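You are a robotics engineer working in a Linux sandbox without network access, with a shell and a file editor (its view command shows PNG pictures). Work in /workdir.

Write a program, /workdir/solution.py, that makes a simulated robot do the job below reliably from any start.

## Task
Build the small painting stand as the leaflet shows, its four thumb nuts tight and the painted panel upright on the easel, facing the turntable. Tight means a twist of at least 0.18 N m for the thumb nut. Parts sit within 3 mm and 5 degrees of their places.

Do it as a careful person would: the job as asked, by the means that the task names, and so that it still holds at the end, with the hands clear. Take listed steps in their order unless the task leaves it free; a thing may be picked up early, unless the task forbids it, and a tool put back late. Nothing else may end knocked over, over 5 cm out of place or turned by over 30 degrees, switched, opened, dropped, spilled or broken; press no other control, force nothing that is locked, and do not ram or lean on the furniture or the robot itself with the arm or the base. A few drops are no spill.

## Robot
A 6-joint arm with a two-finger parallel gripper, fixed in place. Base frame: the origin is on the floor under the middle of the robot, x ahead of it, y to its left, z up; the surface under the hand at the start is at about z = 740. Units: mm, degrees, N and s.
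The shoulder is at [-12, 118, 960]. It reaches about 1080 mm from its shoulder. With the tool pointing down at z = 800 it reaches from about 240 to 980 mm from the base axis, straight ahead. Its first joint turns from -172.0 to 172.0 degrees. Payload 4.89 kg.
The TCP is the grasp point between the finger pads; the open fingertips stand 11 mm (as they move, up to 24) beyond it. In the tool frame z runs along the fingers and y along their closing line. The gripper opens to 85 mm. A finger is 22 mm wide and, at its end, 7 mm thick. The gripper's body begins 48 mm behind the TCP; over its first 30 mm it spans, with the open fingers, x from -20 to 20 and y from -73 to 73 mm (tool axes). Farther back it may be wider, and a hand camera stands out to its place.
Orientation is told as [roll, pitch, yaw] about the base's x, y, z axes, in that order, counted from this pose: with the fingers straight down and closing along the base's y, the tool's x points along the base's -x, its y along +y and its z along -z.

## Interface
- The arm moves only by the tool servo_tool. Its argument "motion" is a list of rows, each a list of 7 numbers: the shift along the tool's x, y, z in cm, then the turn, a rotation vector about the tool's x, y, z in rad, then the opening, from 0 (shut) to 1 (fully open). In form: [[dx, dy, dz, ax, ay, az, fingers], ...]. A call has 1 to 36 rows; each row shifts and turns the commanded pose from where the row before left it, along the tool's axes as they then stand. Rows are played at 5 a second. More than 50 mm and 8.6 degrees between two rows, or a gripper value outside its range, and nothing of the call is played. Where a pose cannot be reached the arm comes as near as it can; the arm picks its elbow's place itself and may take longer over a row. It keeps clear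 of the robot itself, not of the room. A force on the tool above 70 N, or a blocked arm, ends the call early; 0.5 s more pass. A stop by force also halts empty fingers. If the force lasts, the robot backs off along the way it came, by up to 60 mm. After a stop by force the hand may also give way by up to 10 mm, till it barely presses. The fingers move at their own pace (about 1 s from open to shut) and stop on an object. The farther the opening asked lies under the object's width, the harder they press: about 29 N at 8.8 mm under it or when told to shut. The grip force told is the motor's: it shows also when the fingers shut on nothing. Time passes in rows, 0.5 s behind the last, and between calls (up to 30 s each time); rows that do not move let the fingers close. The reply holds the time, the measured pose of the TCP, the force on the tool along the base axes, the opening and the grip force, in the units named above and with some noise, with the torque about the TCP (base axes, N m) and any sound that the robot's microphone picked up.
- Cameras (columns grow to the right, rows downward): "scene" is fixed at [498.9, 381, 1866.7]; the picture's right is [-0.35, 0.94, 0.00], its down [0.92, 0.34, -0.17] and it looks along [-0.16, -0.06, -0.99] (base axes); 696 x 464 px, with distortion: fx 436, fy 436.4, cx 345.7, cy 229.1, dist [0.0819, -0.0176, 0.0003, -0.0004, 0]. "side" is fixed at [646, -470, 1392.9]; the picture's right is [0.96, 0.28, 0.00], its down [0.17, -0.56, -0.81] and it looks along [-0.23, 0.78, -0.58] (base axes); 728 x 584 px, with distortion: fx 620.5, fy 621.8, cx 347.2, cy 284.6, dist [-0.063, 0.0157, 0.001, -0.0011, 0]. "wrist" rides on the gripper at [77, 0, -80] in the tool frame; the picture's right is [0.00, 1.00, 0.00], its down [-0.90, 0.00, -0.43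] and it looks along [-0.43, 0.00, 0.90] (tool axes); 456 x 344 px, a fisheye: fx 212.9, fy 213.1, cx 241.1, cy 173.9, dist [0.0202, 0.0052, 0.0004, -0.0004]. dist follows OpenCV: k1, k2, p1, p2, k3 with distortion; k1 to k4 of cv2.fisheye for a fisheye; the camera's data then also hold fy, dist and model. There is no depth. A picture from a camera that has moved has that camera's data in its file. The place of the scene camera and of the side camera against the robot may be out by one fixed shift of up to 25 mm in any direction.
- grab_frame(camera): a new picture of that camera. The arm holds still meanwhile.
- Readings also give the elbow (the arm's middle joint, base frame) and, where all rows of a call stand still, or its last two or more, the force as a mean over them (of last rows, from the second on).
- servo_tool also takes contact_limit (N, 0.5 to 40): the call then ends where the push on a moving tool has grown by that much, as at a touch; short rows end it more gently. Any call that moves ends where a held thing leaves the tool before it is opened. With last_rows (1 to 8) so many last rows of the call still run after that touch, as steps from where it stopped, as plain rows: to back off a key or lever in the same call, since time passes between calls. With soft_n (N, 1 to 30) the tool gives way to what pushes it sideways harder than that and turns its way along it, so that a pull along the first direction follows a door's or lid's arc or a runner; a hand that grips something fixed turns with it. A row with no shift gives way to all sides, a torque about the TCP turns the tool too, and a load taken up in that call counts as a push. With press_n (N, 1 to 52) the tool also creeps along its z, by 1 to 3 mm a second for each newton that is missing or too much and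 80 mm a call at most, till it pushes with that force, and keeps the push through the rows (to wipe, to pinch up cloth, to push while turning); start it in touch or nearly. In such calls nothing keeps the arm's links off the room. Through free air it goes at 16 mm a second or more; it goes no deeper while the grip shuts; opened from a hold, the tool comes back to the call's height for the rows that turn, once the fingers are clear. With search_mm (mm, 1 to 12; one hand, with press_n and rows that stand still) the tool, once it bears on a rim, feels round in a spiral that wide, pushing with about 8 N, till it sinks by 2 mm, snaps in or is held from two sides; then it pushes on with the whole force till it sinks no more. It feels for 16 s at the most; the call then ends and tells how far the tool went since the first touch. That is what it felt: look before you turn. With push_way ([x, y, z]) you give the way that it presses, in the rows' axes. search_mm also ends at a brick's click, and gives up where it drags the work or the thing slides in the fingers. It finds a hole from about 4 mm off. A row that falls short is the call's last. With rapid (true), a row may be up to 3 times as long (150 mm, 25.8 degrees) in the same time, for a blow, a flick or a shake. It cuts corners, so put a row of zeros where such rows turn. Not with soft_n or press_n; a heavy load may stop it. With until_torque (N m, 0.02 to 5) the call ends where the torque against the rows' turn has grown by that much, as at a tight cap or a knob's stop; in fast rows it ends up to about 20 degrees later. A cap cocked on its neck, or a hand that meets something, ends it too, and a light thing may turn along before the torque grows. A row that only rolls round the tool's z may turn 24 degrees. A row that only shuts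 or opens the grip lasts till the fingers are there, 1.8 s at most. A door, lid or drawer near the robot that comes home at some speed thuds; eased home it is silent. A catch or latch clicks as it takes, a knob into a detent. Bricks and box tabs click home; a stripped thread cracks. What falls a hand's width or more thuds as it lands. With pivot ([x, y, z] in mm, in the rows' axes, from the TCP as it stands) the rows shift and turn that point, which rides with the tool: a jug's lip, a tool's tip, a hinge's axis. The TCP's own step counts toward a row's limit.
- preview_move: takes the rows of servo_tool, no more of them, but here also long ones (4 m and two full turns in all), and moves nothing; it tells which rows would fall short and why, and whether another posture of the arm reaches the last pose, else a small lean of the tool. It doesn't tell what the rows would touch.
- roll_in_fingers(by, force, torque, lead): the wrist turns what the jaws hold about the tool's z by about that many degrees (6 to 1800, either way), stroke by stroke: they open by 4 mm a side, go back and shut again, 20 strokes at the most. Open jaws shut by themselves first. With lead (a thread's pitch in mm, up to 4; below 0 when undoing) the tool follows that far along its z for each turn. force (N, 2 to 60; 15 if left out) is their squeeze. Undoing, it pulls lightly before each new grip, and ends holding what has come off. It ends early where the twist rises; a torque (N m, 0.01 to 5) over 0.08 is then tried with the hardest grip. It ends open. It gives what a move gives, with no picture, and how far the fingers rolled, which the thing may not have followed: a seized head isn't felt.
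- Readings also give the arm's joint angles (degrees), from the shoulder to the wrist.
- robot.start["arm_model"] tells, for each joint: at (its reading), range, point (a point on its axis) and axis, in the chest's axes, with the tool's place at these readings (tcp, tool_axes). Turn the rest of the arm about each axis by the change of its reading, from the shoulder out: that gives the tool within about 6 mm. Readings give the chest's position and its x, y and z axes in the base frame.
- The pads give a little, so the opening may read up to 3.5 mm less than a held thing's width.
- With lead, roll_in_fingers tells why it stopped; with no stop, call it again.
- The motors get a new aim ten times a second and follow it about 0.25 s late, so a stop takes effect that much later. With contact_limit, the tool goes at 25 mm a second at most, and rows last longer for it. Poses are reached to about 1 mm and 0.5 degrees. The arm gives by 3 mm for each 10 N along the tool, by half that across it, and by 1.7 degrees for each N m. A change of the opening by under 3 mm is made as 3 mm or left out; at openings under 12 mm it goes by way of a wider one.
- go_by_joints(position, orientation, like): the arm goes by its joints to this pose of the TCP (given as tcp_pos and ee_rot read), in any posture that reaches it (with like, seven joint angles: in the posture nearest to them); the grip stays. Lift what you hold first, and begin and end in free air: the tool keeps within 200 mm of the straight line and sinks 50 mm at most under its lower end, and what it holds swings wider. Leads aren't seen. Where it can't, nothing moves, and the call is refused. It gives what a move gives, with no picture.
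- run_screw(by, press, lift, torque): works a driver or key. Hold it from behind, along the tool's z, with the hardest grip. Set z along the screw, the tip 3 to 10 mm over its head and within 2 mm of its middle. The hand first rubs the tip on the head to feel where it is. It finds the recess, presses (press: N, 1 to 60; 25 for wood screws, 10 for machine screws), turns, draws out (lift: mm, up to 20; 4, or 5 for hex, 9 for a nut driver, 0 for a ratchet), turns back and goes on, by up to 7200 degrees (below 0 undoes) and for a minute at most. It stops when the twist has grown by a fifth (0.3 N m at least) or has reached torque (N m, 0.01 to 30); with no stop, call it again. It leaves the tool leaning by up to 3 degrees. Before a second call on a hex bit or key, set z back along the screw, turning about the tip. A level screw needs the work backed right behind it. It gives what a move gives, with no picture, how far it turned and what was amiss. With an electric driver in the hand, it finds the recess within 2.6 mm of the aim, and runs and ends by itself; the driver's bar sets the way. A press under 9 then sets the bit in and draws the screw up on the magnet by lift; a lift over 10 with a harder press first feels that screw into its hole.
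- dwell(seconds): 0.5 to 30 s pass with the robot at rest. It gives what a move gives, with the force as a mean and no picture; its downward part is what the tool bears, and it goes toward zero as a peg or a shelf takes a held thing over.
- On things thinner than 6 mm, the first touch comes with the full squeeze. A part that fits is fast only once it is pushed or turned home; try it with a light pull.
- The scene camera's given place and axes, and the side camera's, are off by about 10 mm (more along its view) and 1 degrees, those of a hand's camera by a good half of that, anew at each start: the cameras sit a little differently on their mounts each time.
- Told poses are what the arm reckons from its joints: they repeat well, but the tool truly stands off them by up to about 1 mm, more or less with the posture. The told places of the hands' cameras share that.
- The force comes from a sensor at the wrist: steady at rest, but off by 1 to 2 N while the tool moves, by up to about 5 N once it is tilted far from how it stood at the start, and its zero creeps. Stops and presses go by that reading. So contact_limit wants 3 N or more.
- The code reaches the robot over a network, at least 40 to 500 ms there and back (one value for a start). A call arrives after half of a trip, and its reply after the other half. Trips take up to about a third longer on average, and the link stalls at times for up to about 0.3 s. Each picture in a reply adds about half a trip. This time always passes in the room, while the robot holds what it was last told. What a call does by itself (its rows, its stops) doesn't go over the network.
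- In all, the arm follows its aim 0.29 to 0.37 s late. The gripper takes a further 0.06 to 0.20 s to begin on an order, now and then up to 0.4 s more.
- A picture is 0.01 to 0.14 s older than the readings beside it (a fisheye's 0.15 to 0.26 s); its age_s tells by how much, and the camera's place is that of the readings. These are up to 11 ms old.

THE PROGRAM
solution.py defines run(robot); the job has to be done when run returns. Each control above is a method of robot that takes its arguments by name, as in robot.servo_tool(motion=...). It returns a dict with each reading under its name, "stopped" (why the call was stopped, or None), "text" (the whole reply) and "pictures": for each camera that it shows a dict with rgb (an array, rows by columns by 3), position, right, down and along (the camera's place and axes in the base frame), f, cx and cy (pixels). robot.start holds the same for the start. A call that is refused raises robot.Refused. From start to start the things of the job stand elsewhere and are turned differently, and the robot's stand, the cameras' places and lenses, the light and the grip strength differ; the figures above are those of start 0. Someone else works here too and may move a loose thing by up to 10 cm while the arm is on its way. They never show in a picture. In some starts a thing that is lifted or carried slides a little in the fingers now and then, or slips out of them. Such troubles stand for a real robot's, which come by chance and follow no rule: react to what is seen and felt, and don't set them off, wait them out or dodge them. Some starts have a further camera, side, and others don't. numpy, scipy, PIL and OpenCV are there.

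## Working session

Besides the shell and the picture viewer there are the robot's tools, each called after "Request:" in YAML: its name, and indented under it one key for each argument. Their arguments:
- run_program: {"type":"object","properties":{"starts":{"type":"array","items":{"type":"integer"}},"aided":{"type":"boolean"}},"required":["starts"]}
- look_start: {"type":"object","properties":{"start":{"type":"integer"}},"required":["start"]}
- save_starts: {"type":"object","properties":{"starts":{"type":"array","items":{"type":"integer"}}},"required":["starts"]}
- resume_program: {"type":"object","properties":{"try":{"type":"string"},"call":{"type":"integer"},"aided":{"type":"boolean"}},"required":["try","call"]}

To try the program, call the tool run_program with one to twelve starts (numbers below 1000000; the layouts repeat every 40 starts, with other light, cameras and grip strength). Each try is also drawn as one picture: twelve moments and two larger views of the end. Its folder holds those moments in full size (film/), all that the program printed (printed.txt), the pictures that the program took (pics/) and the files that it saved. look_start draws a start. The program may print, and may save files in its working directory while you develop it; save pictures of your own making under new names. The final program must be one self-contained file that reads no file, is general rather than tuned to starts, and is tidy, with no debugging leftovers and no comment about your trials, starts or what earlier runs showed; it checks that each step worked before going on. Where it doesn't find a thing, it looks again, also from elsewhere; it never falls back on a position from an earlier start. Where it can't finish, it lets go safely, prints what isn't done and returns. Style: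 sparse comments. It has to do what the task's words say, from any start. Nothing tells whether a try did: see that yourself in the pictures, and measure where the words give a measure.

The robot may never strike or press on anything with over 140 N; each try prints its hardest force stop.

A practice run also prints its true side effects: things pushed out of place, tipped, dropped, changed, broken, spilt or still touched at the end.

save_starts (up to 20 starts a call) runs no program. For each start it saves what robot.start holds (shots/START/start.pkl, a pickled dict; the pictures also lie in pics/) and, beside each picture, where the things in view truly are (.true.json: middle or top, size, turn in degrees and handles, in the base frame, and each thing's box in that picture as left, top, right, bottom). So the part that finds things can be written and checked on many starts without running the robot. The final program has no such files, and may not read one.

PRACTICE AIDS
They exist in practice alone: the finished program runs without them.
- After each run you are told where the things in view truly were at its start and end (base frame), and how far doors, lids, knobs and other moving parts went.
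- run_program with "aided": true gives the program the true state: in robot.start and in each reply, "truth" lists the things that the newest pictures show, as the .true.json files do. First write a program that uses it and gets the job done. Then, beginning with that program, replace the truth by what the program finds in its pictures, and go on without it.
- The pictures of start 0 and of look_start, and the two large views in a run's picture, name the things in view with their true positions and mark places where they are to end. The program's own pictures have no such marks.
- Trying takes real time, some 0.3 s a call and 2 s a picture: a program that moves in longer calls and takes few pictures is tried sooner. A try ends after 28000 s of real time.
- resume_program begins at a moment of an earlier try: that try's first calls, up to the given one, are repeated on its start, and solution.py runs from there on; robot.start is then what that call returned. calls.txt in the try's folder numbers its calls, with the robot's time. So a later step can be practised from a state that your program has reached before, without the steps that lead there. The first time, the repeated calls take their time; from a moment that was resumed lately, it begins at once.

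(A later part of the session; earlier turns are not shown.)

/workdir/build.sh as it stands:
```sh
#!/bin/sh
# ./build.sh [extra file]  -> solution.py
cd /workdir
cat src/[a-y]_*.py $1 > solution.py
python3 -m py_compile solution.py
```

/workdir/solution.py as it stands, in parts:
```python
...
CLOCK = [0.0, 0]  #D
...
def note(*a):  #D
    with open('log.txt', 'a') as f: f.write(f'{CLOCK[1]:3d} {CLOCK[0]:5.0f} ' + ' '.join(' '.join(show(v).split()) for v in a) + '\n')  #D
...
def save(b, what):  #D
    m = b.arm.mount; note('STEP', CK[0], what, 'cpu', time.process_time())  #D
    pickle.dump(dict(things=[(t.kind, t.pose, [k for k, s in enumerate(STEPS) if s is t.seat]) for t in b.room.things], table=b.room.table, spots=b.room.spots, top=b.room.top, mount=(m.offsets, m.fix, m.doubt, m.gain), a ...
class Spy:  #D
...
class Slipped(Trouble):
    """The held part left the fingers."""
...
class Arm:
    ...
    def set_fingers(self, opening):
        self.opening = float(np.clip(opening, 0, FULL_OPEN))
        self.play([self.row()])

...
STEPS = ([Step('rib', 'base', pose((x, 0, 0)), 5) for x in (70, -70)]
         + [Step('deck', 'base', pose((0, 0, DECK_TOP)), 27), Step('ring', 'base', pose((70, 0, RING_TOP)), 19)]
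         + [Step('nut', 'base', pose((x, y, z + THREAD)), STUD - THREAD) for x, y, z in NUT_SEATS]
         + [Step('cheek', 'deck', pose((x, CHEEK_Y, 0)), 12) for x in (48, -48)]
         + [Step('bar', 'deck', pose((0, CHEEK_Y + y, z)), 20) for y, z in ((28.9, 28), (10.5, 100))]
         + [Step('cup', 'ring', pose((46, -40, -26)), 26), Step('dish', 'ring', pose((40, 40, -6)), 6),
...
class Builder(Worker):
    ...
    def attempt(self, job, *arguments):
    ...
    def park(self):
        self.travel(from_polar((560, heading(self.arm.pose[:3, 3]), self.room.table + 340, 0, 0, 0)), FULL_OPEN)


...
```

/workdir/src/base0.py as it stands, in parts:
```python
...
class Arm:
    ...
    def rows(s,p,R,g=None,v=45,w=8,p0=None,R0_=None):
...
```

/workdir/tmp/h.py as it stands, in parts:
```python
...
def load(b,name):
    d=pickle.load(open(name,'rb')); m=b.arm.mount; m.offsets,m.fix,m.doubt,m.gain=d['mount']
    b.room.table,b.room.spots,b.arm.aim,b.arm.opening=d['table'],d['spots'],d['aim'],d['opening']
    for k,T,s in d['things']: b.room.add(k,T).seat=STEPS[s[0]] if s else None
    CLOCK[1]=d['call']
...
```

```bash
cd /workdir && cat src/i_grips.py src/g_arm.py
```

```text
# ---------------------------------------------------------------- choosing a grip

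Grip = collections.namedtuple('Grip', 'pose width cost plays')
Seat = collections.namedtuple('Seat', 'pose depth flat', defaults=[0, None])
Plan = collections.namedtuple('Plan', 'cost grip source pick pick_opening seat place place_opening')

# A point between the pads, the closing line, the width there, how far the fingertips may pass the point
# (None for a plate that lies flat and is taken by its edges) and a cost.
HOLDS = {
    'rib': [((0, y, 16), X, 6, 6, abs(y) / 20) for y in (0, -15, 15, -30, 30, -45, 45, -58, 58)]
    + [((0, y, 13), Z, 26, None, 3) for y in (0, -18, 18, -68, 68)],
    'cheek': [((0, 9, 100), X, 6, 6, 0), ((0, 7, 85), X, 6, 6, 0.2), ((0, 5, 66), X, 6, 6, 1),
              ((0, 4.5, 62), unit(Y - 0.108 * Z), 33, None, 3)]
    + [((0, y, z), X, 6, 6, 4) for y, z in ((-8, 45), (13, 60), (30, 28), (-28, 8), (3, 4))],
    'bar': [((x, 0, 14), Y, 6, 6, abs(x) / 20) for x in (0, -15, 15, -30, 30, -42, 42, -52, 52)]
    + [((x, 0, 20), Y, 6, 1, 8 + abs(x) / 20) for x in (0, -25, 25, -48, 48)]
    + [((x, 0, 11), Z, 22, None, 3 + abs(x) / 50) for x in (0, -30, 30, -60, 60)],
    'panel': [((x, 0, 160), Y, 4, 10, abs(x) / 20) for x in (0, -25, 25)] + [((0, 0, 170), Y, 4, 6, 3)]
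    + [((x, 0, z), Y, 4, 6, 3 + abs(z - 100) / 40) for x in (-55.5, 55.5) for z in (30, 65, 100, 130, 160)],
    'deck': [((0, 2, -4), X, 24, 8, 0)],
    'ring': [((42.7, 3.8, -3), unit(80 * Y - 6 * X), 51, 13, 0), ((46, -40, -3), Y, 64, 2.2, 8)]
    + [((-0.5, y, -3), X, 31, 2.2, 6 + abs(y) / 78) for y in (0, -78, 78)],
    'nut': [((0, 0, 10), X, 26, 5.5, 0)],
    'cup': [((0, 0, 40), X, 50, 8, 0)],
    'dish': [((0, 0, 13), X, 51.4, 4, 0)],
    'turntable': [((0, 0, 14), X, 54, 3.5, 0)],
}
BACK_OFF, HOOK_OPENING, STAND_RADIUS = 60, 32, 175
SKEWS = (22, 30, 37, 44)  # between a flat panel and the fingers that pinch its edge


@functools.cache
def grips(kind):
    found, shape = [], SHAPES[kind]
    for point, closing, width, depth, cost in HOLDS[kind]:
        across, tip = unit(np.cross(closing, Y if abs(closing[0]) > 0.9 else X)), tip_reach(width)
        pad = np.array([(x, width / 2 - 1, tip - z) for x in range(-9, 10, 2) for z in np.arange(0.5, 30)])
        ways = [closing] if shape.round else [closing, -closing]
        shorts = (0,) if depth is None else (0, 2.5, 5) if depth > 2.5 else (0, 1.5)
        for degrees, y, short in itertools.product(range(0, 360, 10), ways, shorts):
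            z = turn(closing, degrees) @ across
            T = pose(point + ((depth or 0) - short - tip) * z, np.c_[np.cross(y, z), y, z])
            if depth is None:
                down = shape.axes[2] * np.sign(shape.axes[2] @ z)
                T = shifted(T, down * (shape.half - 1 - (apply(T, hand_skin(width)) @ down).max()))
            area = 2 * min((shape.distance(apply(T, pad * (1, side, 1))) < 0).sum() for side in (1, -1))
            if z[2] < -0.999 if kind in ('deck', 'ring') else area > 24:
                plays = [play for play, least in ((14, 2), (8, 1))
                         if shape.distance(apply(T, hand_skin(width + play))).min() > least]
                if 8 in plays:
                    found.append(Grip(T, width, cost + 0.6 * short + 3 * ramp(area, 90, 24), plays))
    return found


def twins(kind, T):
    """The poses that leave the part looking the same."""
    if SHAPES[kind].round:
        if T[2, 2] < 0.999:
            T = T @ pose(R=turn(Z, heading(T[2, :2]) - 90))
        return [T @ pose(R=turn(Z, spin)) for spin in range(0, 360, 15)]
    return [T, T @ HALF_TURN] if kind in ('rib', 'bar') else [T]


def upward(T):
    """The way that a part leaves its place."""
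    return T[:3, 2] if T[2, 2] > 0.95 else Z


def backed(T, distance=BACK_OFF):
    return T @ pose((0, 0, -distance))


def sources(thing):
    """Where a part is held once gripped: as it lies, or a flat panel raised by the edge that was pinched."""
    T, seats = thing.pose, [Seat(thing.pose)]
    if thing.kind == 'panel' and abs(T[2, 1]) > 0.9:
        for out, hinge in ((X, -63.5 * X), (-X, 63.5 * X), (Z, 0 * Z), (-Z, 178 * Z)):
            axis, slope = np.cross(out, Y) * np.sign(T[2, 1]), 90 - angle(T[:3, :3] @ out, Z)
            seats += [Seat(T @ pose(hinge, turn(axis, a)) @ pose(-hinge), 0, T) for a in np.array(SKEWS) - slope]
    return seats


def hooked(T, seat):
    """Where the fingers shut for the grip T; at a flat panel the lower one reaches just under its edge."""
    if seat.flat is None:
        return T
    line = apply(inv(seat.pose) @ T, np.outer(range(24), Z))
    edge = line[np.argmax(SHAPES['panel'].distance(line) < 0)]
    return shifted(T, apply(seat.flat, edge) - apply(seat.pose, edge)
                   + (HOOK_OPENING / 2 - 5) * T[:3, 1] * np.sign(T[2, 1]))


class Access:
    """The ways that the hand can get at a part in any of the given seats."""

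    def __init__(self, arm, room, thing, seats, lean_limit=72, lean_cost=0.05):
        self.arm, self.shape, self.grips, self.check = arm, thing.shape, grips(thing.kind), functools.cache(self.check)
        self.obstacles = Obstacles(room.solids(thing), room.table)
        self.options = [(seat, U) for seat in seats for U in twins(thing.kind, seat.pose)]
        tools = np.array([U for _, U in self.options]) @ np.array([grip.pose for grip in self.grips])[:, None]
        lean = np.degrees(np.arccos(np.clip(-tools[..., 2, 2], -1, 1)))
        roll = np.degrees(np.arctan2(tools[..., 1, 0], tools[..., 0, 0])
                          - np.arctan2(tools[..., 1, 3], tools[..., 0, 3]))
        lowest = np.array([(T[:, 2, :3] @ hand_skin(grip.width + 8)[::3].T).min(1) + T[:, 2, 3]
                           for T, grip in zip(tools, self.grips)])
        self.costs = np.where((lean < lean_limit) & (lowest > room.table + 0.5),
                              lean * lean_cost + np.abs(wrap(roll - 180)) / 400, np.inf)
        for bad in thing.failed_grips:
            alike = np.abs((tools[..., :3, 1:3] * bad[:3, 1:3]).sum(-2)).min(-1) > 0.92
            self.costs += 3 * alike * (np.linalg.norm(tools[..., :3, 3] - bad[:3, 3], axis=-1) < 12)

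    def check(self, g, n):
        """The cost of a tight fit and the opening to come in with."""
        grip, (seat, U) = self.grips[g], self.options[n]
        T, found = hooked(U @ grip.pose, seat), (np.inf, None)
        if self.obstacles.gap(apply(T, hand_skin(grip.width + 8)[::23]), 1) < 0.5:
            return found
        hook = seat.flat is not None
        if hook and self.shape.distance(apply(inv(seat.flat) @ T, hand_skin(HOOK_OPENING))).min() < 1.5:
            return found
        others = [backed(T), shifted(U @ grip.pose, 35 * upward(U)), backed(T, 25)]
        if not all(self.arm.clearance(V, np.zeros((1, 3)), self.obstacles, 2) > -9 for V in others[:2] + [T]):
            return found
        if T[2, 2] > -0.97:
            above = (shifted(V, rise * Z) for V in others[:2] for rise in (45, 100))
            others += filter(self.arm.linkage.solve, above)
        for extra, play in enumerate([HOOK_OPENING - grip.width] if hook else grip.plays):
            opening = min(grip.width + play, FULL_OPEN)
            skin = hand_skin(opening)
            gap = self.arm.clearance(T, skin, self.obstacles, 6)
            if gap > 0.5:
                gap = min(gap, self.obstacles.gap(apply(U @ grip.pose, hand_skin(grip.width)), 6),
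                          *(self.arm.clearance(V, skin, self.obstacles, 8) - 1 for V in others))
            if gap > 0.5:
                found = min(found, (extra + 2.5 * ramp(gap, 5, 0.5), opening))
            if gap > 3.5 or gap < -3:
                break
        return found

    def best(self, g):
        """For grip number g: the cost, the opening and the number of the option."""
        found = (np.inf, None, None)
        for n in np.argsort(self.costs[g])[:40]:
            if self.costs[g, n] >= found[0] - 0.3:
                break
            cost, opening = self.check(g, n)
            if cost + self.costs[g, n] < found[0]:
                found = (cost + self.costs[g, n], opening, n)
        return found

    def rule_out(self, seat):
        self.costs[:, [other is seat for other, _ in self.options]] = np.inf


def plan_transfer(source, target):
    """The cheapest way to take a part from where it lies to one of the target's seats, or None."""
    floor = source.costs.min(1) + target.costs.min(1) + [grip.cost for grip in source.grips]
    plan = None
    for g in np.argsort(floor):
        if floor[g] >= (plan.cost - 0.3 if plan else np.inf):
            break
        pick_cost, pick_opening, m = source.best(g)
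        if pick_opening:
            place_cost, place_opening, n = target.best(g)
            cost = source.grips[g].cost + pick_cost + place_cost
            if place_opening and (not plan or cost < plan.cost):
                plan = Plan(cost, source.grips[g], *source.options[m], pick_opening, *target.options[n], place_opening)
    return plan


def stations(room, thing):
    """Places to set a part down for a new grip, as lists of seats, the more upright ones first."""
    kind, shape, obstacles = thing.kind, thing.shape, Obstacles(room.solids(thing))
    rack, stand, spots = room.all('rack')[0].pose, room.all('base')[0].middle, []
    for x, y, space in sorted(room.spots, key=lambda s: abs(np.hypot(*s[:2]) - 600) / 4 - min(s[2], 110)):
        if len(spots) < 4 and all(np.hypot(x - a, y - b) > 90 for a, b in spots):
            gap = obstacles.gap(np.array([(x, y, room.table + 8)]), 200)
            if min(space, gap - 10, np.hypot(x - stand[0], y - stand[1]) - STAND_RADIUS) > shape.radius:
                spots.append((x, y))

    def on_table(R, yaws):
        return [Seat(resting(kind, turn(Z, yaw) @ R, x, y, room.table)) for x, y in spots for yaw in yaws]

    def in_rack(places, depth):
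        parts = Obstacles(room.solids(thing, *room.all('rack')))
        return [Seat(rack @ T, depth) for T in places if parts.gap(apply(rack @ T, shape.P)) > 5]

    if shape.round:
        side = turn(X, 70) if kind == 'turntable' else ON_SIDE  # left on its rim, the turntable falls on its face
        return [on_table(UPRIGHT, [0]), on_table(side, range(0, 360, 30)), on_table(INVERTED, [0])]
    own_places = [T for other, T in RACK_PLACES if other == kind]
    as_it_lies = on_table(thing.pose[:3, :3], range(0, 360, 30))
    if kind in ('cheek', 'panel'):
        return [in_rack(own_places, 13), as_it_lies]
    if kind in ('bar', 'rib'):
        lying = UPRIGHT if kind == 'bar' else turn(Z, 90)
        on_end = [resting(kind, turn(Y, a) @ lying, x, *BAR_SLOTS[0][1:3, 3]) for x in (0, -30, 30) for a in (90, -90)]
        return [in_rack(own_places or BAR_SLOTS[:1], 7), on_table(UPRIGHT, range(0, 180, 30)), in_rack(on_end, 7),
                as_it_lies]
    return [as_it_lies]


def plan_move(arm, room, thing, seat):
    """The first move of a chain that ends in the seat; on the way the part may be set down for a new grip."""
    ladder = [[seat]] + [seats for seats in stations(room, thing) if seats]

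    @functools.cache
    def target(rung):
        if rung:
            return Access(arm, room, thing, ladder[rung])
        return Access(arm, room, thing, ladder[0], {'nut': 3, 'panel': 95}.get(thing.kind, 24), 0.15)

    def first_move(starts, rungs):
        source = Access(arm, room, thing, starts)
        for rung, _ in itertools.product(range(rungs), range(12)):
            plan = plan_transfer(source, target(rung))
            if plan and (rung == 0 or first_move([plan.seat], rung)):
                return plan
            if plan:
                target(rung).rule_out(plan.seat)
        return None

    return first_move(sources(thing), len(ladder))


def plan_aside(arm, room, thing):
    source = Access(arm, room, thing, sources(thing))
    plans = (plan_transfer(source, Access(arm, room, thing, seats)) for seats in stations(room, thing) if seats)
    return next(filter(None, plans), None)


def pressing(thing, along):
    """Poses of the shut fingers on top of a part, the more upright and central ones first."""
    tip = hand_skin(0)[hand_skin(0)[:, 2] > tip_reach(0) - 0.5]
    for lean, offset, yaw in itertools.product((0, 15, 30), (0, 0.3, -0.3, 0.6, -0.6, 0.85, -0.85), range(0, 360, 90)):
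        for axis in range(0, 360 if lean else 1, 90):
            T = pose(R=turn(turn(Z, axis) @ along, lean) @ tool_pose(0, heading(along) + yaw)[:3, :3])
            T = shifted(T, thing.middle + offset * thing.shape.radius * along - tip_reach(0) * T[:3, 2])
            heights = np.arange(30, -10, -0.5)
            P = apply(inv(thing.pose), apply(T, tip) + heights[:, None, None] * Z)
            touching = thing.shape.distance(P).min(1) < 0
            if touching.any():
                yield shifted(T, heights[touching.argmax()] * Z)


def plan_drag(arm, room, thing, planner):
    """A slide under the fingertips after which the planner finds a grip, or else one into the open."""
    start, middle, shape = thing.pose, thing.middle, thing.shape
    obstacles, floor = Obstacles(room.solids(thing) + room.sway(thing), room.table), room.floor(middle, thing)
    around = Obstacles(room.solids(thing, *room.all('rack', 'board')))
    P = apply(start, shape.P)
    raised, skin = P + 2.5 * Z, hand_skin(0)
    along = unit(max(start[:3, :3].T * (shape.high - shape.low)[:, None] * (1, 1, 0), key=np.linalg.norm))
    tools, slides = list(pressing(thing, along)), []
    for yaw, length in itertools.product(range(0, 360, 45), (30, 45, 70, 100, 140, 190)):
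        way = turn(Z, yaw) @ along
        shifts, beyond = np.linspace(0, length, length // 10 + 2)[:, None] * way, middle + (length + 12) * way
        if (room.over_table(beyond, 15) and (room.floor(beyond, thing) == floor or thing.kind != 'panel')
                and min(obstacles.gap(raised + d, 2) for d in shifts) >= min(0, obstacles.gap(raised) - 1.5)):
            space = around.gap(P + shifts[-1] + 10 * Z, 60) - around.gap(P + 10 * Z, 60)
            topples = not shape.round and abs(start[2, :3] @ shape.axes[2]) < 0.5 and yaw % 180 > 0
            slides.append((length / 4 + 8 * (yaw % 90 > 0) + 80 * topples - space * (thing.kind != 'panel'), shifts))
    found = []
    for cost, shifts in sorted(slides, key=lambda slide: slide[0]):
        free = (T for T in tools if all(arm.clearance(shifted(T, d), skin, obstacles, 3) > 2
                                        for d in (*shifts, 40 * Z, shifts[-1] + 40 * Z)))
        T = next((T for T in free if arm.route(arm.aim, shifted(T, 40 * Z), skin, obstacles)), None)
        if T is not None:
            thing.pose = shifted(start, shifts[-1])
            possible = planner()
            thing.pose = start
            if possible:
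                return T, shifts[-1]
            found.append((T, shifts[-1]) if cost < 5 else None)
            if len(found) > 14:
                break
    return found[0] if found else None


# ---------------------------------------------------------------- moving

class Slipped(Trouble):
    """The held part left the fingers."""


class Lost(Trouble):
    """A part is nowhere to be seen."""


def reading_pose(reply):
    return pose(reply['tcp_pos'], Rotation.from_euler('xyz', reply['ee_rot'], degrees=True).as_matrix() @ DOWN)


def from_polar(v):
    radius, azimuth, z, lean_x, lean_y, roll = v
    return level(0, 0, z, azimuth) @ pose((radius, 0, 0), turn((lean_x, lean_y, 0), 1) @ turn(Z, roll) @ DOWN)


def apart(A, B):
    d = to_twist(inv(A) @ B)
    return np.linalg.norm(d[:3]), np.linalg.norm(d[3:])


class Arm:
    """Turns poses into rows, and keeps track of the commanded pose (aim) beside the measured one."""

    def __init__(self, robot):
        self.robot, self.linkage = robot, Linkage(robot.start)
        self.read(robot.start)
        self.aim, self.aim_known, self.opening = self.pose, False, self.width
        self.mount = Mount(robot.start['pictures']['wrist']['rgb'])

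    def read(self, reply):
        self.reply, self.pose = reply, reading_pose(reply)
        self.force, self.torque = np.array(reply['wrist_force']), np.array(reply['wrist_torque'])
        self.width, self.squeeze = reply['gripper_width'], reply['finger_force']
        return reply['stopped']

    def row(self, step=np.zeros(6)):
        return [float(v) for v in (*step[:3] / 10, *np.radians(step[3:]), min(1.0, self.opening / FULL_OPEN))]

    def play(self, rows, **options):
        try:
            stopped = self.read(self.robot.servo_tool(motion=rows, **options))
        except self.robot.Refused as refusal:
            raise Trouble(f'a move was refused: {refusal}') from None
        if stopped or 'press_n' in options or 'soft_n' in options:
            self.aim, self.aim_known = self.pose, False
        if stopped and 'left the tool' in stopped:
            raise Slipped('it slipped out of the fingers')
        return stopped

    def move(self, *path, step=40.0, rest=0, **options):
        """Goes through the poses in straight lines; returns why it stopped early, or None."""
        stops = [self.aim]
        for T in path:
            last = stops[-1]
            shift, swing = apart(last, T)
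            count = int(max(shift / step, swing / 8.4)) + 1
            stops += [between(last, T, (k + 1) / count) for k in range(count)]
        stops += stops[-1:] * rest
        for first in range(0, len(stops) - 1, 36):
            part = stops[first:first + 37]
            stopped = self.play([self.row(to_twist(inv(a) @ b)) for a, b in zip(part, part[1:])], **options)
            if stopped:
                return stopped
            self.aim = part[-1]
            shift, swing = apart(self.aim, self.pose)
            if shift > 15 or swing > 8 or 'out of reach' in self.reply['text']:
                self.aim, self.aim_known = self.pose, False
                raise Trouble('the arm fell short of its aim')
        return None

    def rolling(self, degrees, step=23.0):
        count = int(np.ceil(abs(degrees) / step))
        return [self.row(np.r_[0, 0, 0, Z * degrees / count])] * count

    def renew_aim(self):
        """Makes the commanded pose known again, by ordering the arm to where it stands."""
        if not self.aim_known or apart(self.aim, self.pose)[0] > 2:
            self.aim, reply = self.pose, self.reply
            try:
                self.read(self.robot.go_by_joints(position=reply['tcp_pos'], orientation=reply['ee_rot'],
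                                                  like=reply['joint angles']))
            except self.robot.Refused:
                return
            self.aim_known = True

    def set_fingers(self, opening):
        self.opening = float(np.clip(opening, 0, FULL_OPEN))
        self.play([self.row()])

    def feel(self):
        self.read(self.robot.dwell(seconds=0.5))
        return self.force

    def look(self):
        picture = self.robot.grab_frame(camera='wrist')['pictures']['wrist']
        self.mount.offsets.append(picture['position'] - (self.pose @ CAMERA)[:3, 3])
        note('pic', self.pose)  #D
        return View(picture, self.mount, self.width)

    def viewpoint(self, target, yaw, slant, distance):
        """The tool pose whose camera sees target along yaw, slant degrees off straight down."""
        T = tool_pose((0, 0, 0), yaw, slant - angle(CAMERA[:3, 2], Z))
        return shifted(T, target - apply(T @ CAMERA, (0, 0, distance)))

    def clearance(self, T, points, obstacles, limit=25.0):
        """How far the tool's points and the wrist stay off the obstacles; negative where out of reach."""
        solution = self.linkage.solve(T)
        if solution is None:
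            return -99.0
        return min(obstacles.gap(apply(T, points), limit), obstacles.gap(solution[1], limit + WRIST) - WRIST)

    def polar(self, T):
        """Radius, azimuth, height, lean and roll, the roll counted as the last joint turns."""
        azimuth = heading(T[:3, 3])
        R = turn(Z, -azimuth) @ T[:3, :3]
        lean = aligning(-Z, R[:, 2])
        solution = self.linkage.solve(T, margin=-3)
        near = -12 - solution[0][5] if solution else -12
        roll = near + wrap(heading((lean.T @ R @ DOWN)[:, 0]) - near)
        return np.r_[np.hypot(*T[:2, 3]), azimuth, T[2, 3], to_twist(pose(R=lean))[3:5], roll]

    def within_reach(self, v):
        for shift in (0, 15, 30, 50, 75, 100, 130, 160):
            T = from_polar(v + np.eye(6)[0] * shift * np.sign(650 - v[0]))
            if self.linkage.solve(T):
                break
        return T

    def route(self, start, goal, points, obstacles):
        """The lowest clear way from start to goal, round the robot's axis; None if there is none."""
        a, b = self.polar(start), self.polar(goal)
        ends = [(T, self.clearance(T, points, obstacles), apply(T, points)[:, 2].min()) for T in (start, goal)]
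        if ends[1][1] < -1:
            return None

        def clear(T, margin):
            gap, low = 20, obstacles.table + 62
            for end, end_gap, end_low in ends:
                away = np.linalg.norm(T[:2, 3] - end[:2, 3]) + apart(T, end)[1]
                gap, low = min(gap, min(end_gap, margin) - 1 + 0.4 * away), min(low, end_low - 2 + 0.6 * away)
            return apply(T, points)[:, 2].min() > low and self.clearance(T, points, obstacles) > max(gap, -2)

        for margin, rise in itertools.product((8, 1.5), (None, 0, 30, 60, 100, 150, 210, 280)):
            corners = [a, b]
            if rise is not None:
                corners[1:1] = [np.r_[v[:2], max(a[2], b[2]) + rise, v[3:]] for v in (a, b)]
            path = []
            for p, q in zip(corners, corners[1:]):
                d = np.abs(q - p)
                way = np.linalg.norm([d[0], np.radians(d[1]) * max(p[0], q[0]), d[2]])
                swing = np.linalg.norm([d[3], d[4], q[5] + q[1] - p[5] - p[1]])
                count = int(np.ceil(max(way / 44, swing / 8) - 0.01))
                leg = [self.within_reach(p + (q - p) * (k + 1) / count) for k in range(count)]
                path += leg + leg[-1:]
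            if all(clear(T, margin) for T in path):
                return path[:-2] + [goal]
        return None
```

```bash
cd /workdir && python3 - <<'E'
import pickle
for n in (141,113,114,115,116,117,118,119,120,123,127,128):
    s=pickle.load(open(f'shots/{n}/start.pkl','rb'))
    print(n,n%40,s['tcp_pos'],s['joint angles'])
E
cat src/h_survey.py
```

```text
141 21 [33.8, 458.5, 1064.5] [76.3, -6.1, 0.0, 107.3, 101.3, 90.0, 76.4]
113 33 [339.6, 404.9, 1097.1] [39.6, -2.2, 0.0, 98.9, 96.8, 90.0, 39.6]
114 34 [507.1, 140.0, 1075.4] [0.7, -5.1, 0.0, 104.8, 99.8, 90.0, 0.7]
115 35 [-14.9, 475.2, 1037.3] [82.7, -2.1, 0.0, 107.7, 105.7, 89.9, 82.7]
116 36 [307.2, 302.7, 1101.7] [30.7, -17.0, 0.0, 110.3, 93.3, 90.0, 30.7]
117 37 [256.6, 557.2, 1063.5] [57.4, 12.1, 0.0, 88.1, 100.3, 90.0, 57.4]
118 38 [414.0, 362.2, 1056.1] [30.3, 0.8, 0.0, 102.0, 102.8, 90.0, 30.3]
119 39 [322.4, 383.2, 998.4] [38.8, -2.6, 0.0, 114.1, 111.4, 90.0, 38.9]
120 0 [181.6, 473.3, 1072.6] [59.7, -2.1, 0.0, 102.5, 100.4, 90.0, 59.6]
123 3 [355.7, 359.4, 1062.0] [33.8, -5.1, 0.0, 106.8, 101.6, 90.0, 33.8]
127 7 [274.2, 366.2, 1033.3] [41.2, -10.2, 0.0, 115.4, 105.0, 90.0, 41.2]
128 8 [369.5, 321.9, 1053.5] [28.7, -7.6, 0.0, 110.3, 102.6, 90.0, 28.7]


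# ---------------------------------------------------------------- telling what stands where

STOCK = {'nut': 4, 'bar': 2, 'cup': 1, 'dish': 1, 'turntable': 1}
BLOCK_HEIGHT, BASE_HEIGHT = 14, 11
LEVEL = (8, 8, 4, 0.2, 0.2, 6)
HALF_TURN = pose(R=turn(Z, 180))
RACK_PLACES = ([('rib', pose((x, -73, 0))) for x in (-60, -20)] + [('cheek', pose((x, -67, 0))) for x in (20, 60)]
               + [('panel', pose((0, 132.4, -13.3)))])
BAR_SLOTS = [pose((0, y, -7)) for y in (42, 82)]


def best(fits):
    return max(fits, key=lambda fit: fit.score, default=None)


def fit_at(room, kind, T, views, sigma=LEVEL, reaches=(5, 3, 2, 1.5), without=()):
    return Fit(kind, T, nearest(views, apply(T, SHAPES[kind].middle), 4), sigma, reaches, room.solids(*without))


def find_flat(room, chart, kind, lift=0, sigma=LEVEL):
    """The best fit of a large level thing, tried both ways round."""
    fits = []
    for suit, T in chart.peaks(kind, UPRIGHT, room.table + lift, 5):
        for flip in (SAME, HALF_TURN):
            fits.append(fit_at(room, kind, T @ flip, chart.views, sigma, (9, 7, 5, 3, 2, 1.5)))
            fits[-1].score += suit + fits[-1].edge
    fit = best(fit for fit in fits if fit.edge > 0.25 and fit.count > 100)
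    if not fit:
        raise Trouble(f'the {kind} is not to be seen')
    return fit


def add_backdrop(room, chart, outward):
    """Enters the table's outline, the leaflets that stand on it and the wall behind it."""
    steps = np.arange(-250, 251, chart.cell)
    x, y = np.meshgrid(steps, steps)
    inside = (np.abs(x) < 215) & (y > -70) & (y < -45)
    band = (np.abs(x) < 245) & (y > -100) & (y < -45) & ((np.abs(x) > 226) | (y < -80))
    peaks = chart.peaks('leaflet', RESTS['leaflet'][0], room.table, 8, [np.float32(inside), np.float32(band)],
                        room.table + 5)
    fits = [fit_at(room, 'leaflet', T, chart.views, (15, 15, 0.5, 1, 1, 4), (12, 8, 5, 3, 2)) for _, T in peaks
            if angle(np.cross(Z, T[:3, 0]), outward) < 35]
    for fit in sorted(fits, key=lambda fit: -fit.score):
        if fit.score > 0.5 and all(np.linalg.norm(fit.pose[:3, 3] - other.pose[:3, 3]) > 400
                                   for other in room.all('leaflet')):
            slid = [fit_at(room, 'leaflet', fit.pose @ pose((x, 0, 0)), chart.views, (8, 1, 0.5, 0.2, 0.2, 0.2), (6,))
                    for x in range(-120, 121, 20)]
            room.add('leaflet', best(slid).pose)
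    wood = chart.grid[cv2.blur(chart.layer('wood', round(room.table))[0], (7, 7)) > 0.6]
    frame = min((level(0, 0, room.table, heading(outward) - 90 + yaw) for yaw in range(-15, 16)),
                key=lambda T: np.ptp(np.percentile(wood @ T[:2, 1], (0.2, 99.8))))
    room.top = frame[:2, :2], *np.percentile(wood @ frame[:2, :2], (0.2, 99.8), axis=0)
    room.add('wall', frame @ pose((0, room.top[2][1] + 25, 0)))


def weigh(room, fit, *without):
    """Marks a fit down where it would be hidden, float, sink into something or rest in an unusual way."""
    shape = SHAPES[fit.kind]
    P, obstacles = apply(fit.pose, shape.P), Obstacles(room.solids(*without), room.table)
    gap = obstacles.gap(P)
    if fit.kind == 'turntable':  # its pin may stand in a hole
        gap = min(gap, obstacles.gap(P[shape.P[:, 2] > 7]), key=abs)
    misfit = max(gap, -1.5 * gap) if fit.kind in STOCK else gap - 4
    facing = sum(len(shape.edges(apply(inv(fit.pose), m.view.camera[:3, 3]))[0]) for m in fit.matches)
    fit.score -= (0.04 * ramp(fit.pose[2, 2], 1, -1) + 0.2 * ramp(misfit, 2, 7)
                  + 0.3 * ramp(room.table - P[:, 2].min(), 4, 8) + 0.35 * ramp(fit.count / (facing + 1), 0.4, 0.15))
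    return fit


def find_loose(room, chart, kind, count, without=()):
    """Fits of a part in each way that it can rest, at the likeliest places; the best come first."""
    fits, shape = [], SHAPES[kind]
    for R in RESTS.get(kind, [UPRIGHT]):
        for _, T in chart.peaks(kind, R, room.table + 5, count):
            p = apply(T, shape.middle)
            T = resting(kind, T[:3, :3], *p[:2], room.floor(p, *without))
            flips = [T] if abs(R[2, 2]) > 0.9 and shape.round else [T, pose(p) @ HALF_TURN @ pose(-p) @ T]
            fits += [fit_at(room, kind, U, chart.views, (6, 6, 5, 2, 2, 10), without=without) for U in flips]
    return sorted((weigh(room, fit, *without) for fit in fits if fit.count > 25 and fit.colour > 0.15),
                  key=lambda fit: -fit.score)


def intrudes(room, fit, *without):
    """Whether the fit would lie inside another part or under a leaflet."""
    shape = SHAPES[fit.kind]
    P = apply(fit.pose, shape.P[::3])
    for thing in room.things:
        if thing.kind == 'leaflet':
            x, y, z = apply(inv(thing.pose), P).T
            if ((np.abs(x) < thing.shape.high[0]) & (y > 0) & (z > 0)).mean() > 0.3:
                return True
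        elif thing not in without and thing.kind in RESTS:
            if shape.round and thing.shape.round:
                if np.linalg.norm(thing.middle - P.mean(0)) < 0.6 * (shape.radius + thing.shape.radius):
                    return True
            elif (thing.shape.distance(apply(inv(thing.pose), P)) < 1.5).mean() > 0.3:
                return True
    return False


def front_first(T, views):
    """Turns the base plate's pose so that its yellow FRONT mark lies towards -y."""
    patch = np.array([(x, y, 0) for x in range(-20, 21, 2) for y in range(-100, -72, 2)])[None]

    def yellow(U):
        return sum(1 - sample(view.maps['steel'], view.project(apply(U, patch))).mean()
                   for view in nearest(views, T[:3, 3], 4))

    return max((T, T @ HALF_TURN), key=yellow)


def painted_first(T, views, before):
    """Turns the panel's pose so that its painted face looks towards -y and the painted sea is at its foot."""
    face = np.array([(x, 0, z) for x in range(-55, 56, 10) for z in (20, 30, 40, 50, 120, 135, 150, 165)])
    sea = np.where(face[:, 2] < 89, 1, -1)

    def suit(U):
        total, P = -np.linalg.norm(U[:3, 3] - before[:3, 3]) / 100, apply(U, face)
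        for view in views:
            blue = sample(view.maps['blue'], view.project(P[None]))[0]
            total += view.shows(P) @ (blue * sea - 0.12) * max(0, unit(P.mean(0) - view.camera[:3, 3]) @ U[:3, 1])
        note('paint', U, total)  #D
        return total

    return max((T @ flip @ over for flip in (SAME, HALF_TURN) for over in (SAME, pose((0, 0, 178), turn(Y, 180)))),
               key=suit)


def take_stock(room, views, base):
    """Calibrates the camera and enters all that the views show into the room."""
    centre = unit(base[:3, 3] * (1, 1, 0)) * 580
    deck = find_flat(room, Chart(views, centre, 640, 4.0), 'deck', BLOCK_HEIGHT)
    (base, deck), _ = calibrate(views[0].mount, [('base', base), ('deck', deck.pose)], views)
    room.table = base[2, 3] - BASE_HEIGHT
    room.add('base', front_first(levelled(base), views))
    room.add('deck', best(fit_at(room, 'deck', deck @ flip, views) for flip in (SAME, HALF_TURN)).pose)
    coarse, fine = Chart(views, centre, 720, 4.0), Chart(views, centre, 600, 2.5)
    for kind, lift in (('board', 0), ('ring', BLOCK_HEIGHT), ('rack', 0)):
        fit = find_flat(room, coarse, kind, lift, (8, 8, 0.2, 0.05, 0.05, 6))
        note(kind, fit)  #D
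        room.add(kind, fit.pose)
    for plate in room.all('deck', 'ring'):
        room.add(plate.kind + ' rest', plate.pose)
    rack = room.all('rack')[0]
    options = [[fit_at(room, kind, rack.pose @ flip @ T, views, (4, 4, 0.05, 1, 1, 2), (4, 3, 2, 1.5))
                for kind, T in RACK_PLACES] for flip in (SAME, HALF_TURN)]
    k = np.argmax([sum(fit.score for fit in fits) for fits in options])
    if np.median([fit.edge for fit in options[k]]) < 0.5:
        raise Trouble('the parts in the rack are not to be seen')
    rack.pose = rack.pose @ (HALF_TURN if k else SAME)
    for fit in options[k]:
        note(fit.kind, fit)  #D
        room.add(fit.kind, fit.pose)
    add_backdrop(room, coarse, rack.pose[:3, 1] * np.sign(rack.pose[:3, 1] @ centre))
    for kind in ('turntable', 'cup', 'dish', 'bar', 'nut'):
        fits = find_loose(room, fine, kind, 3 * STOCK[kind])
        for fit in fits:
            if len(room.all(kind)) < STOCK[kind] and fit.score > 0.2 and not intrudes(room, fit):
                note(kind, fit)  #D
                room.add(kind, fit.pose)
    bare = (coarse.layer('wood', round(room.table))[0] > 0.75).astype(np.uint8)
    space = cv2.distanceTransform(bare, cv2.DIST_L2, 3) * coarse.cell
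    room.spots = np.dstack([coarse.grid, space])[::5, ::5][space[::5, ::5] > 30]


def righting(kind, T):
    """The least turn that leaves a part as it would rest on a level floor."""
    R = T[:3, :3]
    ups = [unit(Z - R[:, 2] * R[2, 2] + 1e-9) if SHAPES[kind].round and abs(rest[2, 2]) < 0.1 else R @ rest[2]
           for rest in RESTS.get(kind, [UPRIGHT])]
    return aligning(max(ups, key=lambda up: up[2]), Z)


def settle(room, fit, views, *without):
    """Refits a part that stands nearly as it would on a level floor so that it does so exactly."""
    shape, R = SHAPES[fit.kind], righting(fit.kind, fit.pose)
    if angle(R[2], Z) > 5:
        return fit
    middle = apply(fit.pose, shape.middle)
    T = pose(middle, R @ fit.pose[:3, :3]) @ pose(-shape.middle)
    floor = room.floor(middle, *without)
    gap = apply(T, shape.P)[:, 2].min() - floor
    free = fit_at(room, fit.kind, T, views, (3, 3, 2, 0.01, 0.01, 3), (2, 1.5), without)
    may_stand_in_slot = floor > room.table and T[2, 2] > 0.9
    if abs(gap) <= (3 if may_stand_in_slot else 9):
        down = fit_at(room, fit.kind, shifted(T, -gap * Z), views, (3, 3, 0.1, 0.01, 0.01, 3), (5, 3, 2, 1.5), without)
        free = down if down.score > free.score - 0.15 else free
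    return free if free.score > fit.score - 0.2 else fit


def colour_volume(room, thing, views, low, cell, size):
    """How well each cell of a box fits the part's colour; what other parts account for counts little."""
    P = (low + cell * np.moveaxis(np.indices(size), 0, -1)).reshape(size[0], -1, 3)
    total = 0
    for view in views:
        cap = np.ones(view.rgb.shape[:2], np.float32)
        for other in room.things:
            if other is not thing and COLOURS.get(other.kind, 'brown') != 'brown':
                points = apply(other.pose, other.shape.P)
                points = points[view.shows(points)]
                if len(points):
                    cv2.fillConvexPoly(cap, cv2.convexHull(view.project(points).astype(np.int32)), 0.45)
        uv, eye = view.project(P), view.camera[:3, 3]
        behind = eye + (P - eye) * (eye[2] - room.table) / np.maximum(eye[2] - P[..., 2:], 1)
        own = sample(np.minimum(view.maps[COLOURS[thing.kind]], cap), uv)
        own = np.minimum(own, 0.3 + room.over_table(behind, 15))
        total = total + 0.3 + sample(view.clear, uv / 4) * (own - 0.3)
    return (total * room.over_table(P, -20)).reshape(size) / len(views)


def attitudes(room, thing, views, count=3000, cell=4.0):
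    """Poses of a plate, at any slant, in which it fills what shows its colour; found by random climbing."""
    shape, chance, reach = thing.shape, np.random.default_rng(0), 110 + thing.shape.radius
    low, size = np.r_[thing.middle[:2] - reach, room.table - cell], np.array([2 * reach, 2 * reach, 220]) // cell
    volume = colour_volume(room, thing, views, low, cell, size.astype(int))
    volume[..., 0] = 0
    P = chance.uniform(shape.low - 14, shape.high + 14, (4000, 3)) - shape.middle
    P -= np.outer(P @ shape.axes[2], shape.axes[2])
    away = shape.distance(P + shape.middle)
    P = np.vstack([P[away < -1][:60], P[(away > 5) & (away < 14)][:40]])

    def suit(R, p):
        cells = np.clip((P @ R.as_matrix().swapaxes(1, 2) + (p - low)[:, None]) / cell + 0.5, 0, size - 1)
        values = volume[tuple(np.moveaxis(cells.astype(int), -1, 0))]
        return values[:, :60].mean(1) - 0.6 * values[:, 60:].mean(1)

    odds = volume.ravel().astype(float) ** 6
    p = low + cell * np.c_[np.unravel_index(chance.choice(len(odds), count, p=odds / odds.sum()), volume.shape)]
    R = Rotation.from_quat(chance.normal(size=(count, 4)))
    score = suit(R, p)
    for step in np.geomspace(16, 1.5, 110):
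        jump = chance.normal(0, step, (count, 6)) * (chance.random((count, 6)) < 0.5)
        S, q = R * Rotation.from_rotvec(jump[:, :3], degrees=True), p + jump[:, 3:]
        new = suit(S, q)
        better = (new > score)[:, None]
        R = Rotation.from_quat(np.where(better, S.as_quat(), R.as_quat()))
        p, score = np.where(better, q, p), np.maximum(new, score)
    found = []
    for k in np.argsort(-score)[:400]:
        T = pose(p[k], R[int(k)].as_matrix()) @ pose(-shape.middle)
        if len(found) < 24 and all(sum(apart(T, U)) > 14 for U in found):
            found.append(T)
    return found


def leaning(room, kind, T, views, *without):
    """Fits of a plate that stands at T but may have rocked over in its slot."""
    return [fit_at(room, kind, T @ pose(R=turn(SHAPES[kind].axes[0], lean)), views, (3, 3, 0.15, 3, 3, 3),
                   (4, 3, 3, 2, 1.5), without) for lean in range(-10, 11, 2)]


def on_deck(room, views, *without):
    """Fits of a cheek that lies on the deck, whose colour it shares; its dark holes give it away."""
    deck, shape, found = room.all('deck')[0], SHAPES['cheek'], []
    chart, steps = Chart(views, deck.middle, 170, 1.5), np.arange(-60, 61) * 1.5
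    for R, lift in itertools.product(RESTS['cheek'], (0, 6, 12)):
        P = (np.dstack(np.meshgrid(steps, steps, 0)) @ R + shape.middle)[..., 1:]
        away = np.linalg.norm(P[:, :, None] - CHEEK_HOLES, axis=-1).min(-1)
        stencils = np.float32(away < 3), np.float32((away > 6) & (away < 14) & (shape.section.distance(P) < -1.5))
        floor = deck.pose[2, 3] + lift
        found += chart.peaks('cheek', R, floor, 2, stencils, floor + 6, 'hole')
    fits = [fit_at(room, 'cheek', T @ pose(shape.middle, turn(axis, tilt)) @ pose(-shape.middle), views,
                   (4, 4, 4, 6, 6, 4), (3, 3, 3, 2, 1.5), without)
            for suit, T in sorted(found, key=lambda peak: -peak[0])[:4] if suit > 0.45
            for axis, tilt in ((Y, 0), (Y, 6), (Y, -6), (Z, 10), (Z, -10))]
    note('holes', [round(s, 2) for s, _ in found], max(fits, key=lambda fit: fit.edge, default=None))  #D
    for fit in fits:
        fit.score = fit.edge + 0.2
    return sorted((fit for fit in fits if fit.edge > 0.5 and fit.count > 150), key=lambda fit: -fit.edge)[:1]


def identify(room, thing, views):
    """The best fit of a loose part in close views, whichever way up it lies."""
    kind, shape, guess = thing.kind, thing.shape, thing.pose
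    fits = [fit_at(room, kind, guess, views, (5, 5, 3, 1, 1, 4), (7, 5, 3, 2, 1.5), [thing])]
    if shape.round or kind == 'bar' or fits[0].score < 0.7:
        chart = Chart(views, apply(guess, shape.middle), 130 + shape.radius, 2.0)
        fits += find_loose(room, chart, kind, 2, [thing])

    def merit(fit):
        slanted = min(angle(righting(kind, fit.pose)[2], Z), angle(fit.pose[:3, 2], Z)) > 3
        return (fit.score - 0.15 * ramp(np.linalg.norm(apply(fit.pose, shape.middle) - thing.middle), 20, 40)
                - slanted * (0.12 if shape.round else 0.2))

    def tilted(T, *reaches, tilt=15):
        fit = fit_at(room, kind, T, views, (5, 5, 5, tilt, tilt, 8), (*reaches, 5, 3, 3, 2, 1.5), [thing])
        return weigh(room, settle(room, fit, views, thing), thing)

    fits = sorted((fit for fit in fits if not intrudes(room, fit, thing)), key=merit, reverse=True)
    fits = [tilted(fit.pose, tilt=tilt) for fit in fits[:4] for tilt in (0.1, 15)]
    if kind in FAINT and guess[2, 2] > 0.9:
        fits += leaning(room, kind, guess, views, thing)
        for fit in fits:
            if max(apart(fit.pose, guess)) < 12:
                fit.score = max(fit.score, fit.edge - 0.1 + 0.15 * fit.colour)
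    if max(map(merit, fits), default=0) < 0.7:
        if kind == 'cheek':
            fits += on_deck(room, views, thing)
        if not shape.round:
            slanted = [tilted(T, 8) for T in attitudes(room, thing, views)]
            fits += [fit for fit in slanted if not intrudes(room, fit, thing)]
        elif fits:
            T = max(fits, key=merit).pose
            middle = pose(apply(T, shape.middle))
            fits += [tilted(middle @ pose(R=turn(turn(Z, yaw) @ X, 25) @ R) @ pose(-shape.middle), 8, 5)
                     for R in (T[:3, :3], turn(Z, heading(T[:3, 0]))) for yaw in range(0, 360, 60)]
    return max((fit for fit in fits if fit.count > 25), key=merit, default=None)
```

```bash
cd /workdir && cat > tmp/drop2.py <<'E'


import random
TESTS = {(33.8, 458.5, 1064.5): ([0, 1, 2, 8, 9, 10, 11, 15], []),
         (339.6, 404.9, 1097.1): ([0, 1, 2, 3, 14], ['rib', 'ring', 'turntable']),
         (507.1, 140.0, 1075.4): ([0, 1, 2, 3, 14], ['rib', 'ring', 'turntable']),
         (-14.9, 475.2, 1037.3): ([0, 1, 2, 3, 14, 13], ['ring', 'turntable', 'dish']),
         (307.2, 302.7, 1101.7): ([0, 1, 2, 3, 14, 12], ['rib', 'turntable', 'cup']),
         (256.6, 557.2, 1063.5): ([0, 1, 2, 3, 8, 9], ['deck', 'cheek']),
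         (414.0, 362.2, 1056.1): ([0, 1, 2, 3, 8, 9], ['deck', 'cheek']),
         (322.4, 383.2, 998.4): ([0, 1, 2, 8, 9, 10, 11], ['cheek', 'bar']),
         (181.6, 473.3, 1072.6): ([0, 1, 2, 8, 9, 10, 11, 15], ['panel']),
         (355.7, 359.4, 1062.0): ([0, 1, 2, 8, 9, 10, 11, 15], ['panel']),
         (274.2, 366.2, 1033.3): ([0, 1, 2, 8, 9, 10, 11, 15], ['panel']),
         (369.5, 321.9, 1053.5): ([0, 1, 2, 8, 9, 10, 11, 15], ['panel'])}


class OutOfTime(Exception):
    pass


class Dropper(Builder):
    def travel(self, *a, **k):
        if CLOCK[0] > 1050:
            raise OutOfTime()
        return super().travel(*a, **k)

    def hover(self, place, depth):
        arm, kind = self.arm, self.held.kind
        if kind in self.victims and not self.recovering:
            self.victims.remove(kind)
            play = arm.play
            def dropping(rows, **options):
                if len(rows) < 6:
                    return play(rows, **options)
                arm.play = play
                k = self.chance.randint(0, min(len(rows) - 5, 19))
                wide = min(1.0, (arm.width + 16) / 85)
                play(rows[:k] + [r[:6] + [wide] for r in rows[k:k + 3]])
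                note('DROP', kind, k, len(rows), arm.pose @ self.hold)
                arm.aim, arm.aim_known = arm.pose, False
                arm.set_fingers(0)
                raise Slipped('dropped')
            arm.play = dropping
        return super().hover(place, depth)

    def recover(self, trouble):
        self.recovering = True
        try:
            return super().recover(trouble)
        finally:
            self.recovering = False


def run(robot):
    robot = Spy(robot)
    b = Dropper(robot)
    b.chance, b.recovering = random.Random(int(abs(robot.start['tcp_pos'][0]) * 1000 + robot.start['pictures']['wrist']['rgb'].sum())), False
    steps, b.victims = TESTS[min(TESTS, key=lambda p: np.linalg.norm(np.array(p) - robot.start['tcp_pos']))]
    try:
        b.attempt(b.survey)
        for n in steps:
            step = STEPS[n]
            save(b, step.kind)
            try:
                b.attempt(b.fit_part, step)
            except Trouble as trouble:
                print('FAILED', step.kind, trouble)
                if n < 3:
                    break
        save(b, 'end')
        with contextlib.suppress(Trouble):
            b.park()
    except OutOfTime:
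        print('out of time')
E
./build.sh tmp/drop2.py && python3 -c "
import solution as s
print([ (k,st.kind) for k,st in enumerate(s.STEPS)])"
```

```text
[(0, 'rib'), (1, 'rib'), (2, 'deck'), (3, 'ring'), (4, 'nut'), (5, 'nut'), (6, 'nut'), (7, 'nut'), (8, 'cheek'), (9, 'cheek'), (10, 'bar'), (11, 'bar'), (12, 'cup'), (13, 'dish'), (14, 'turntable'), (15, 'panel')]
```

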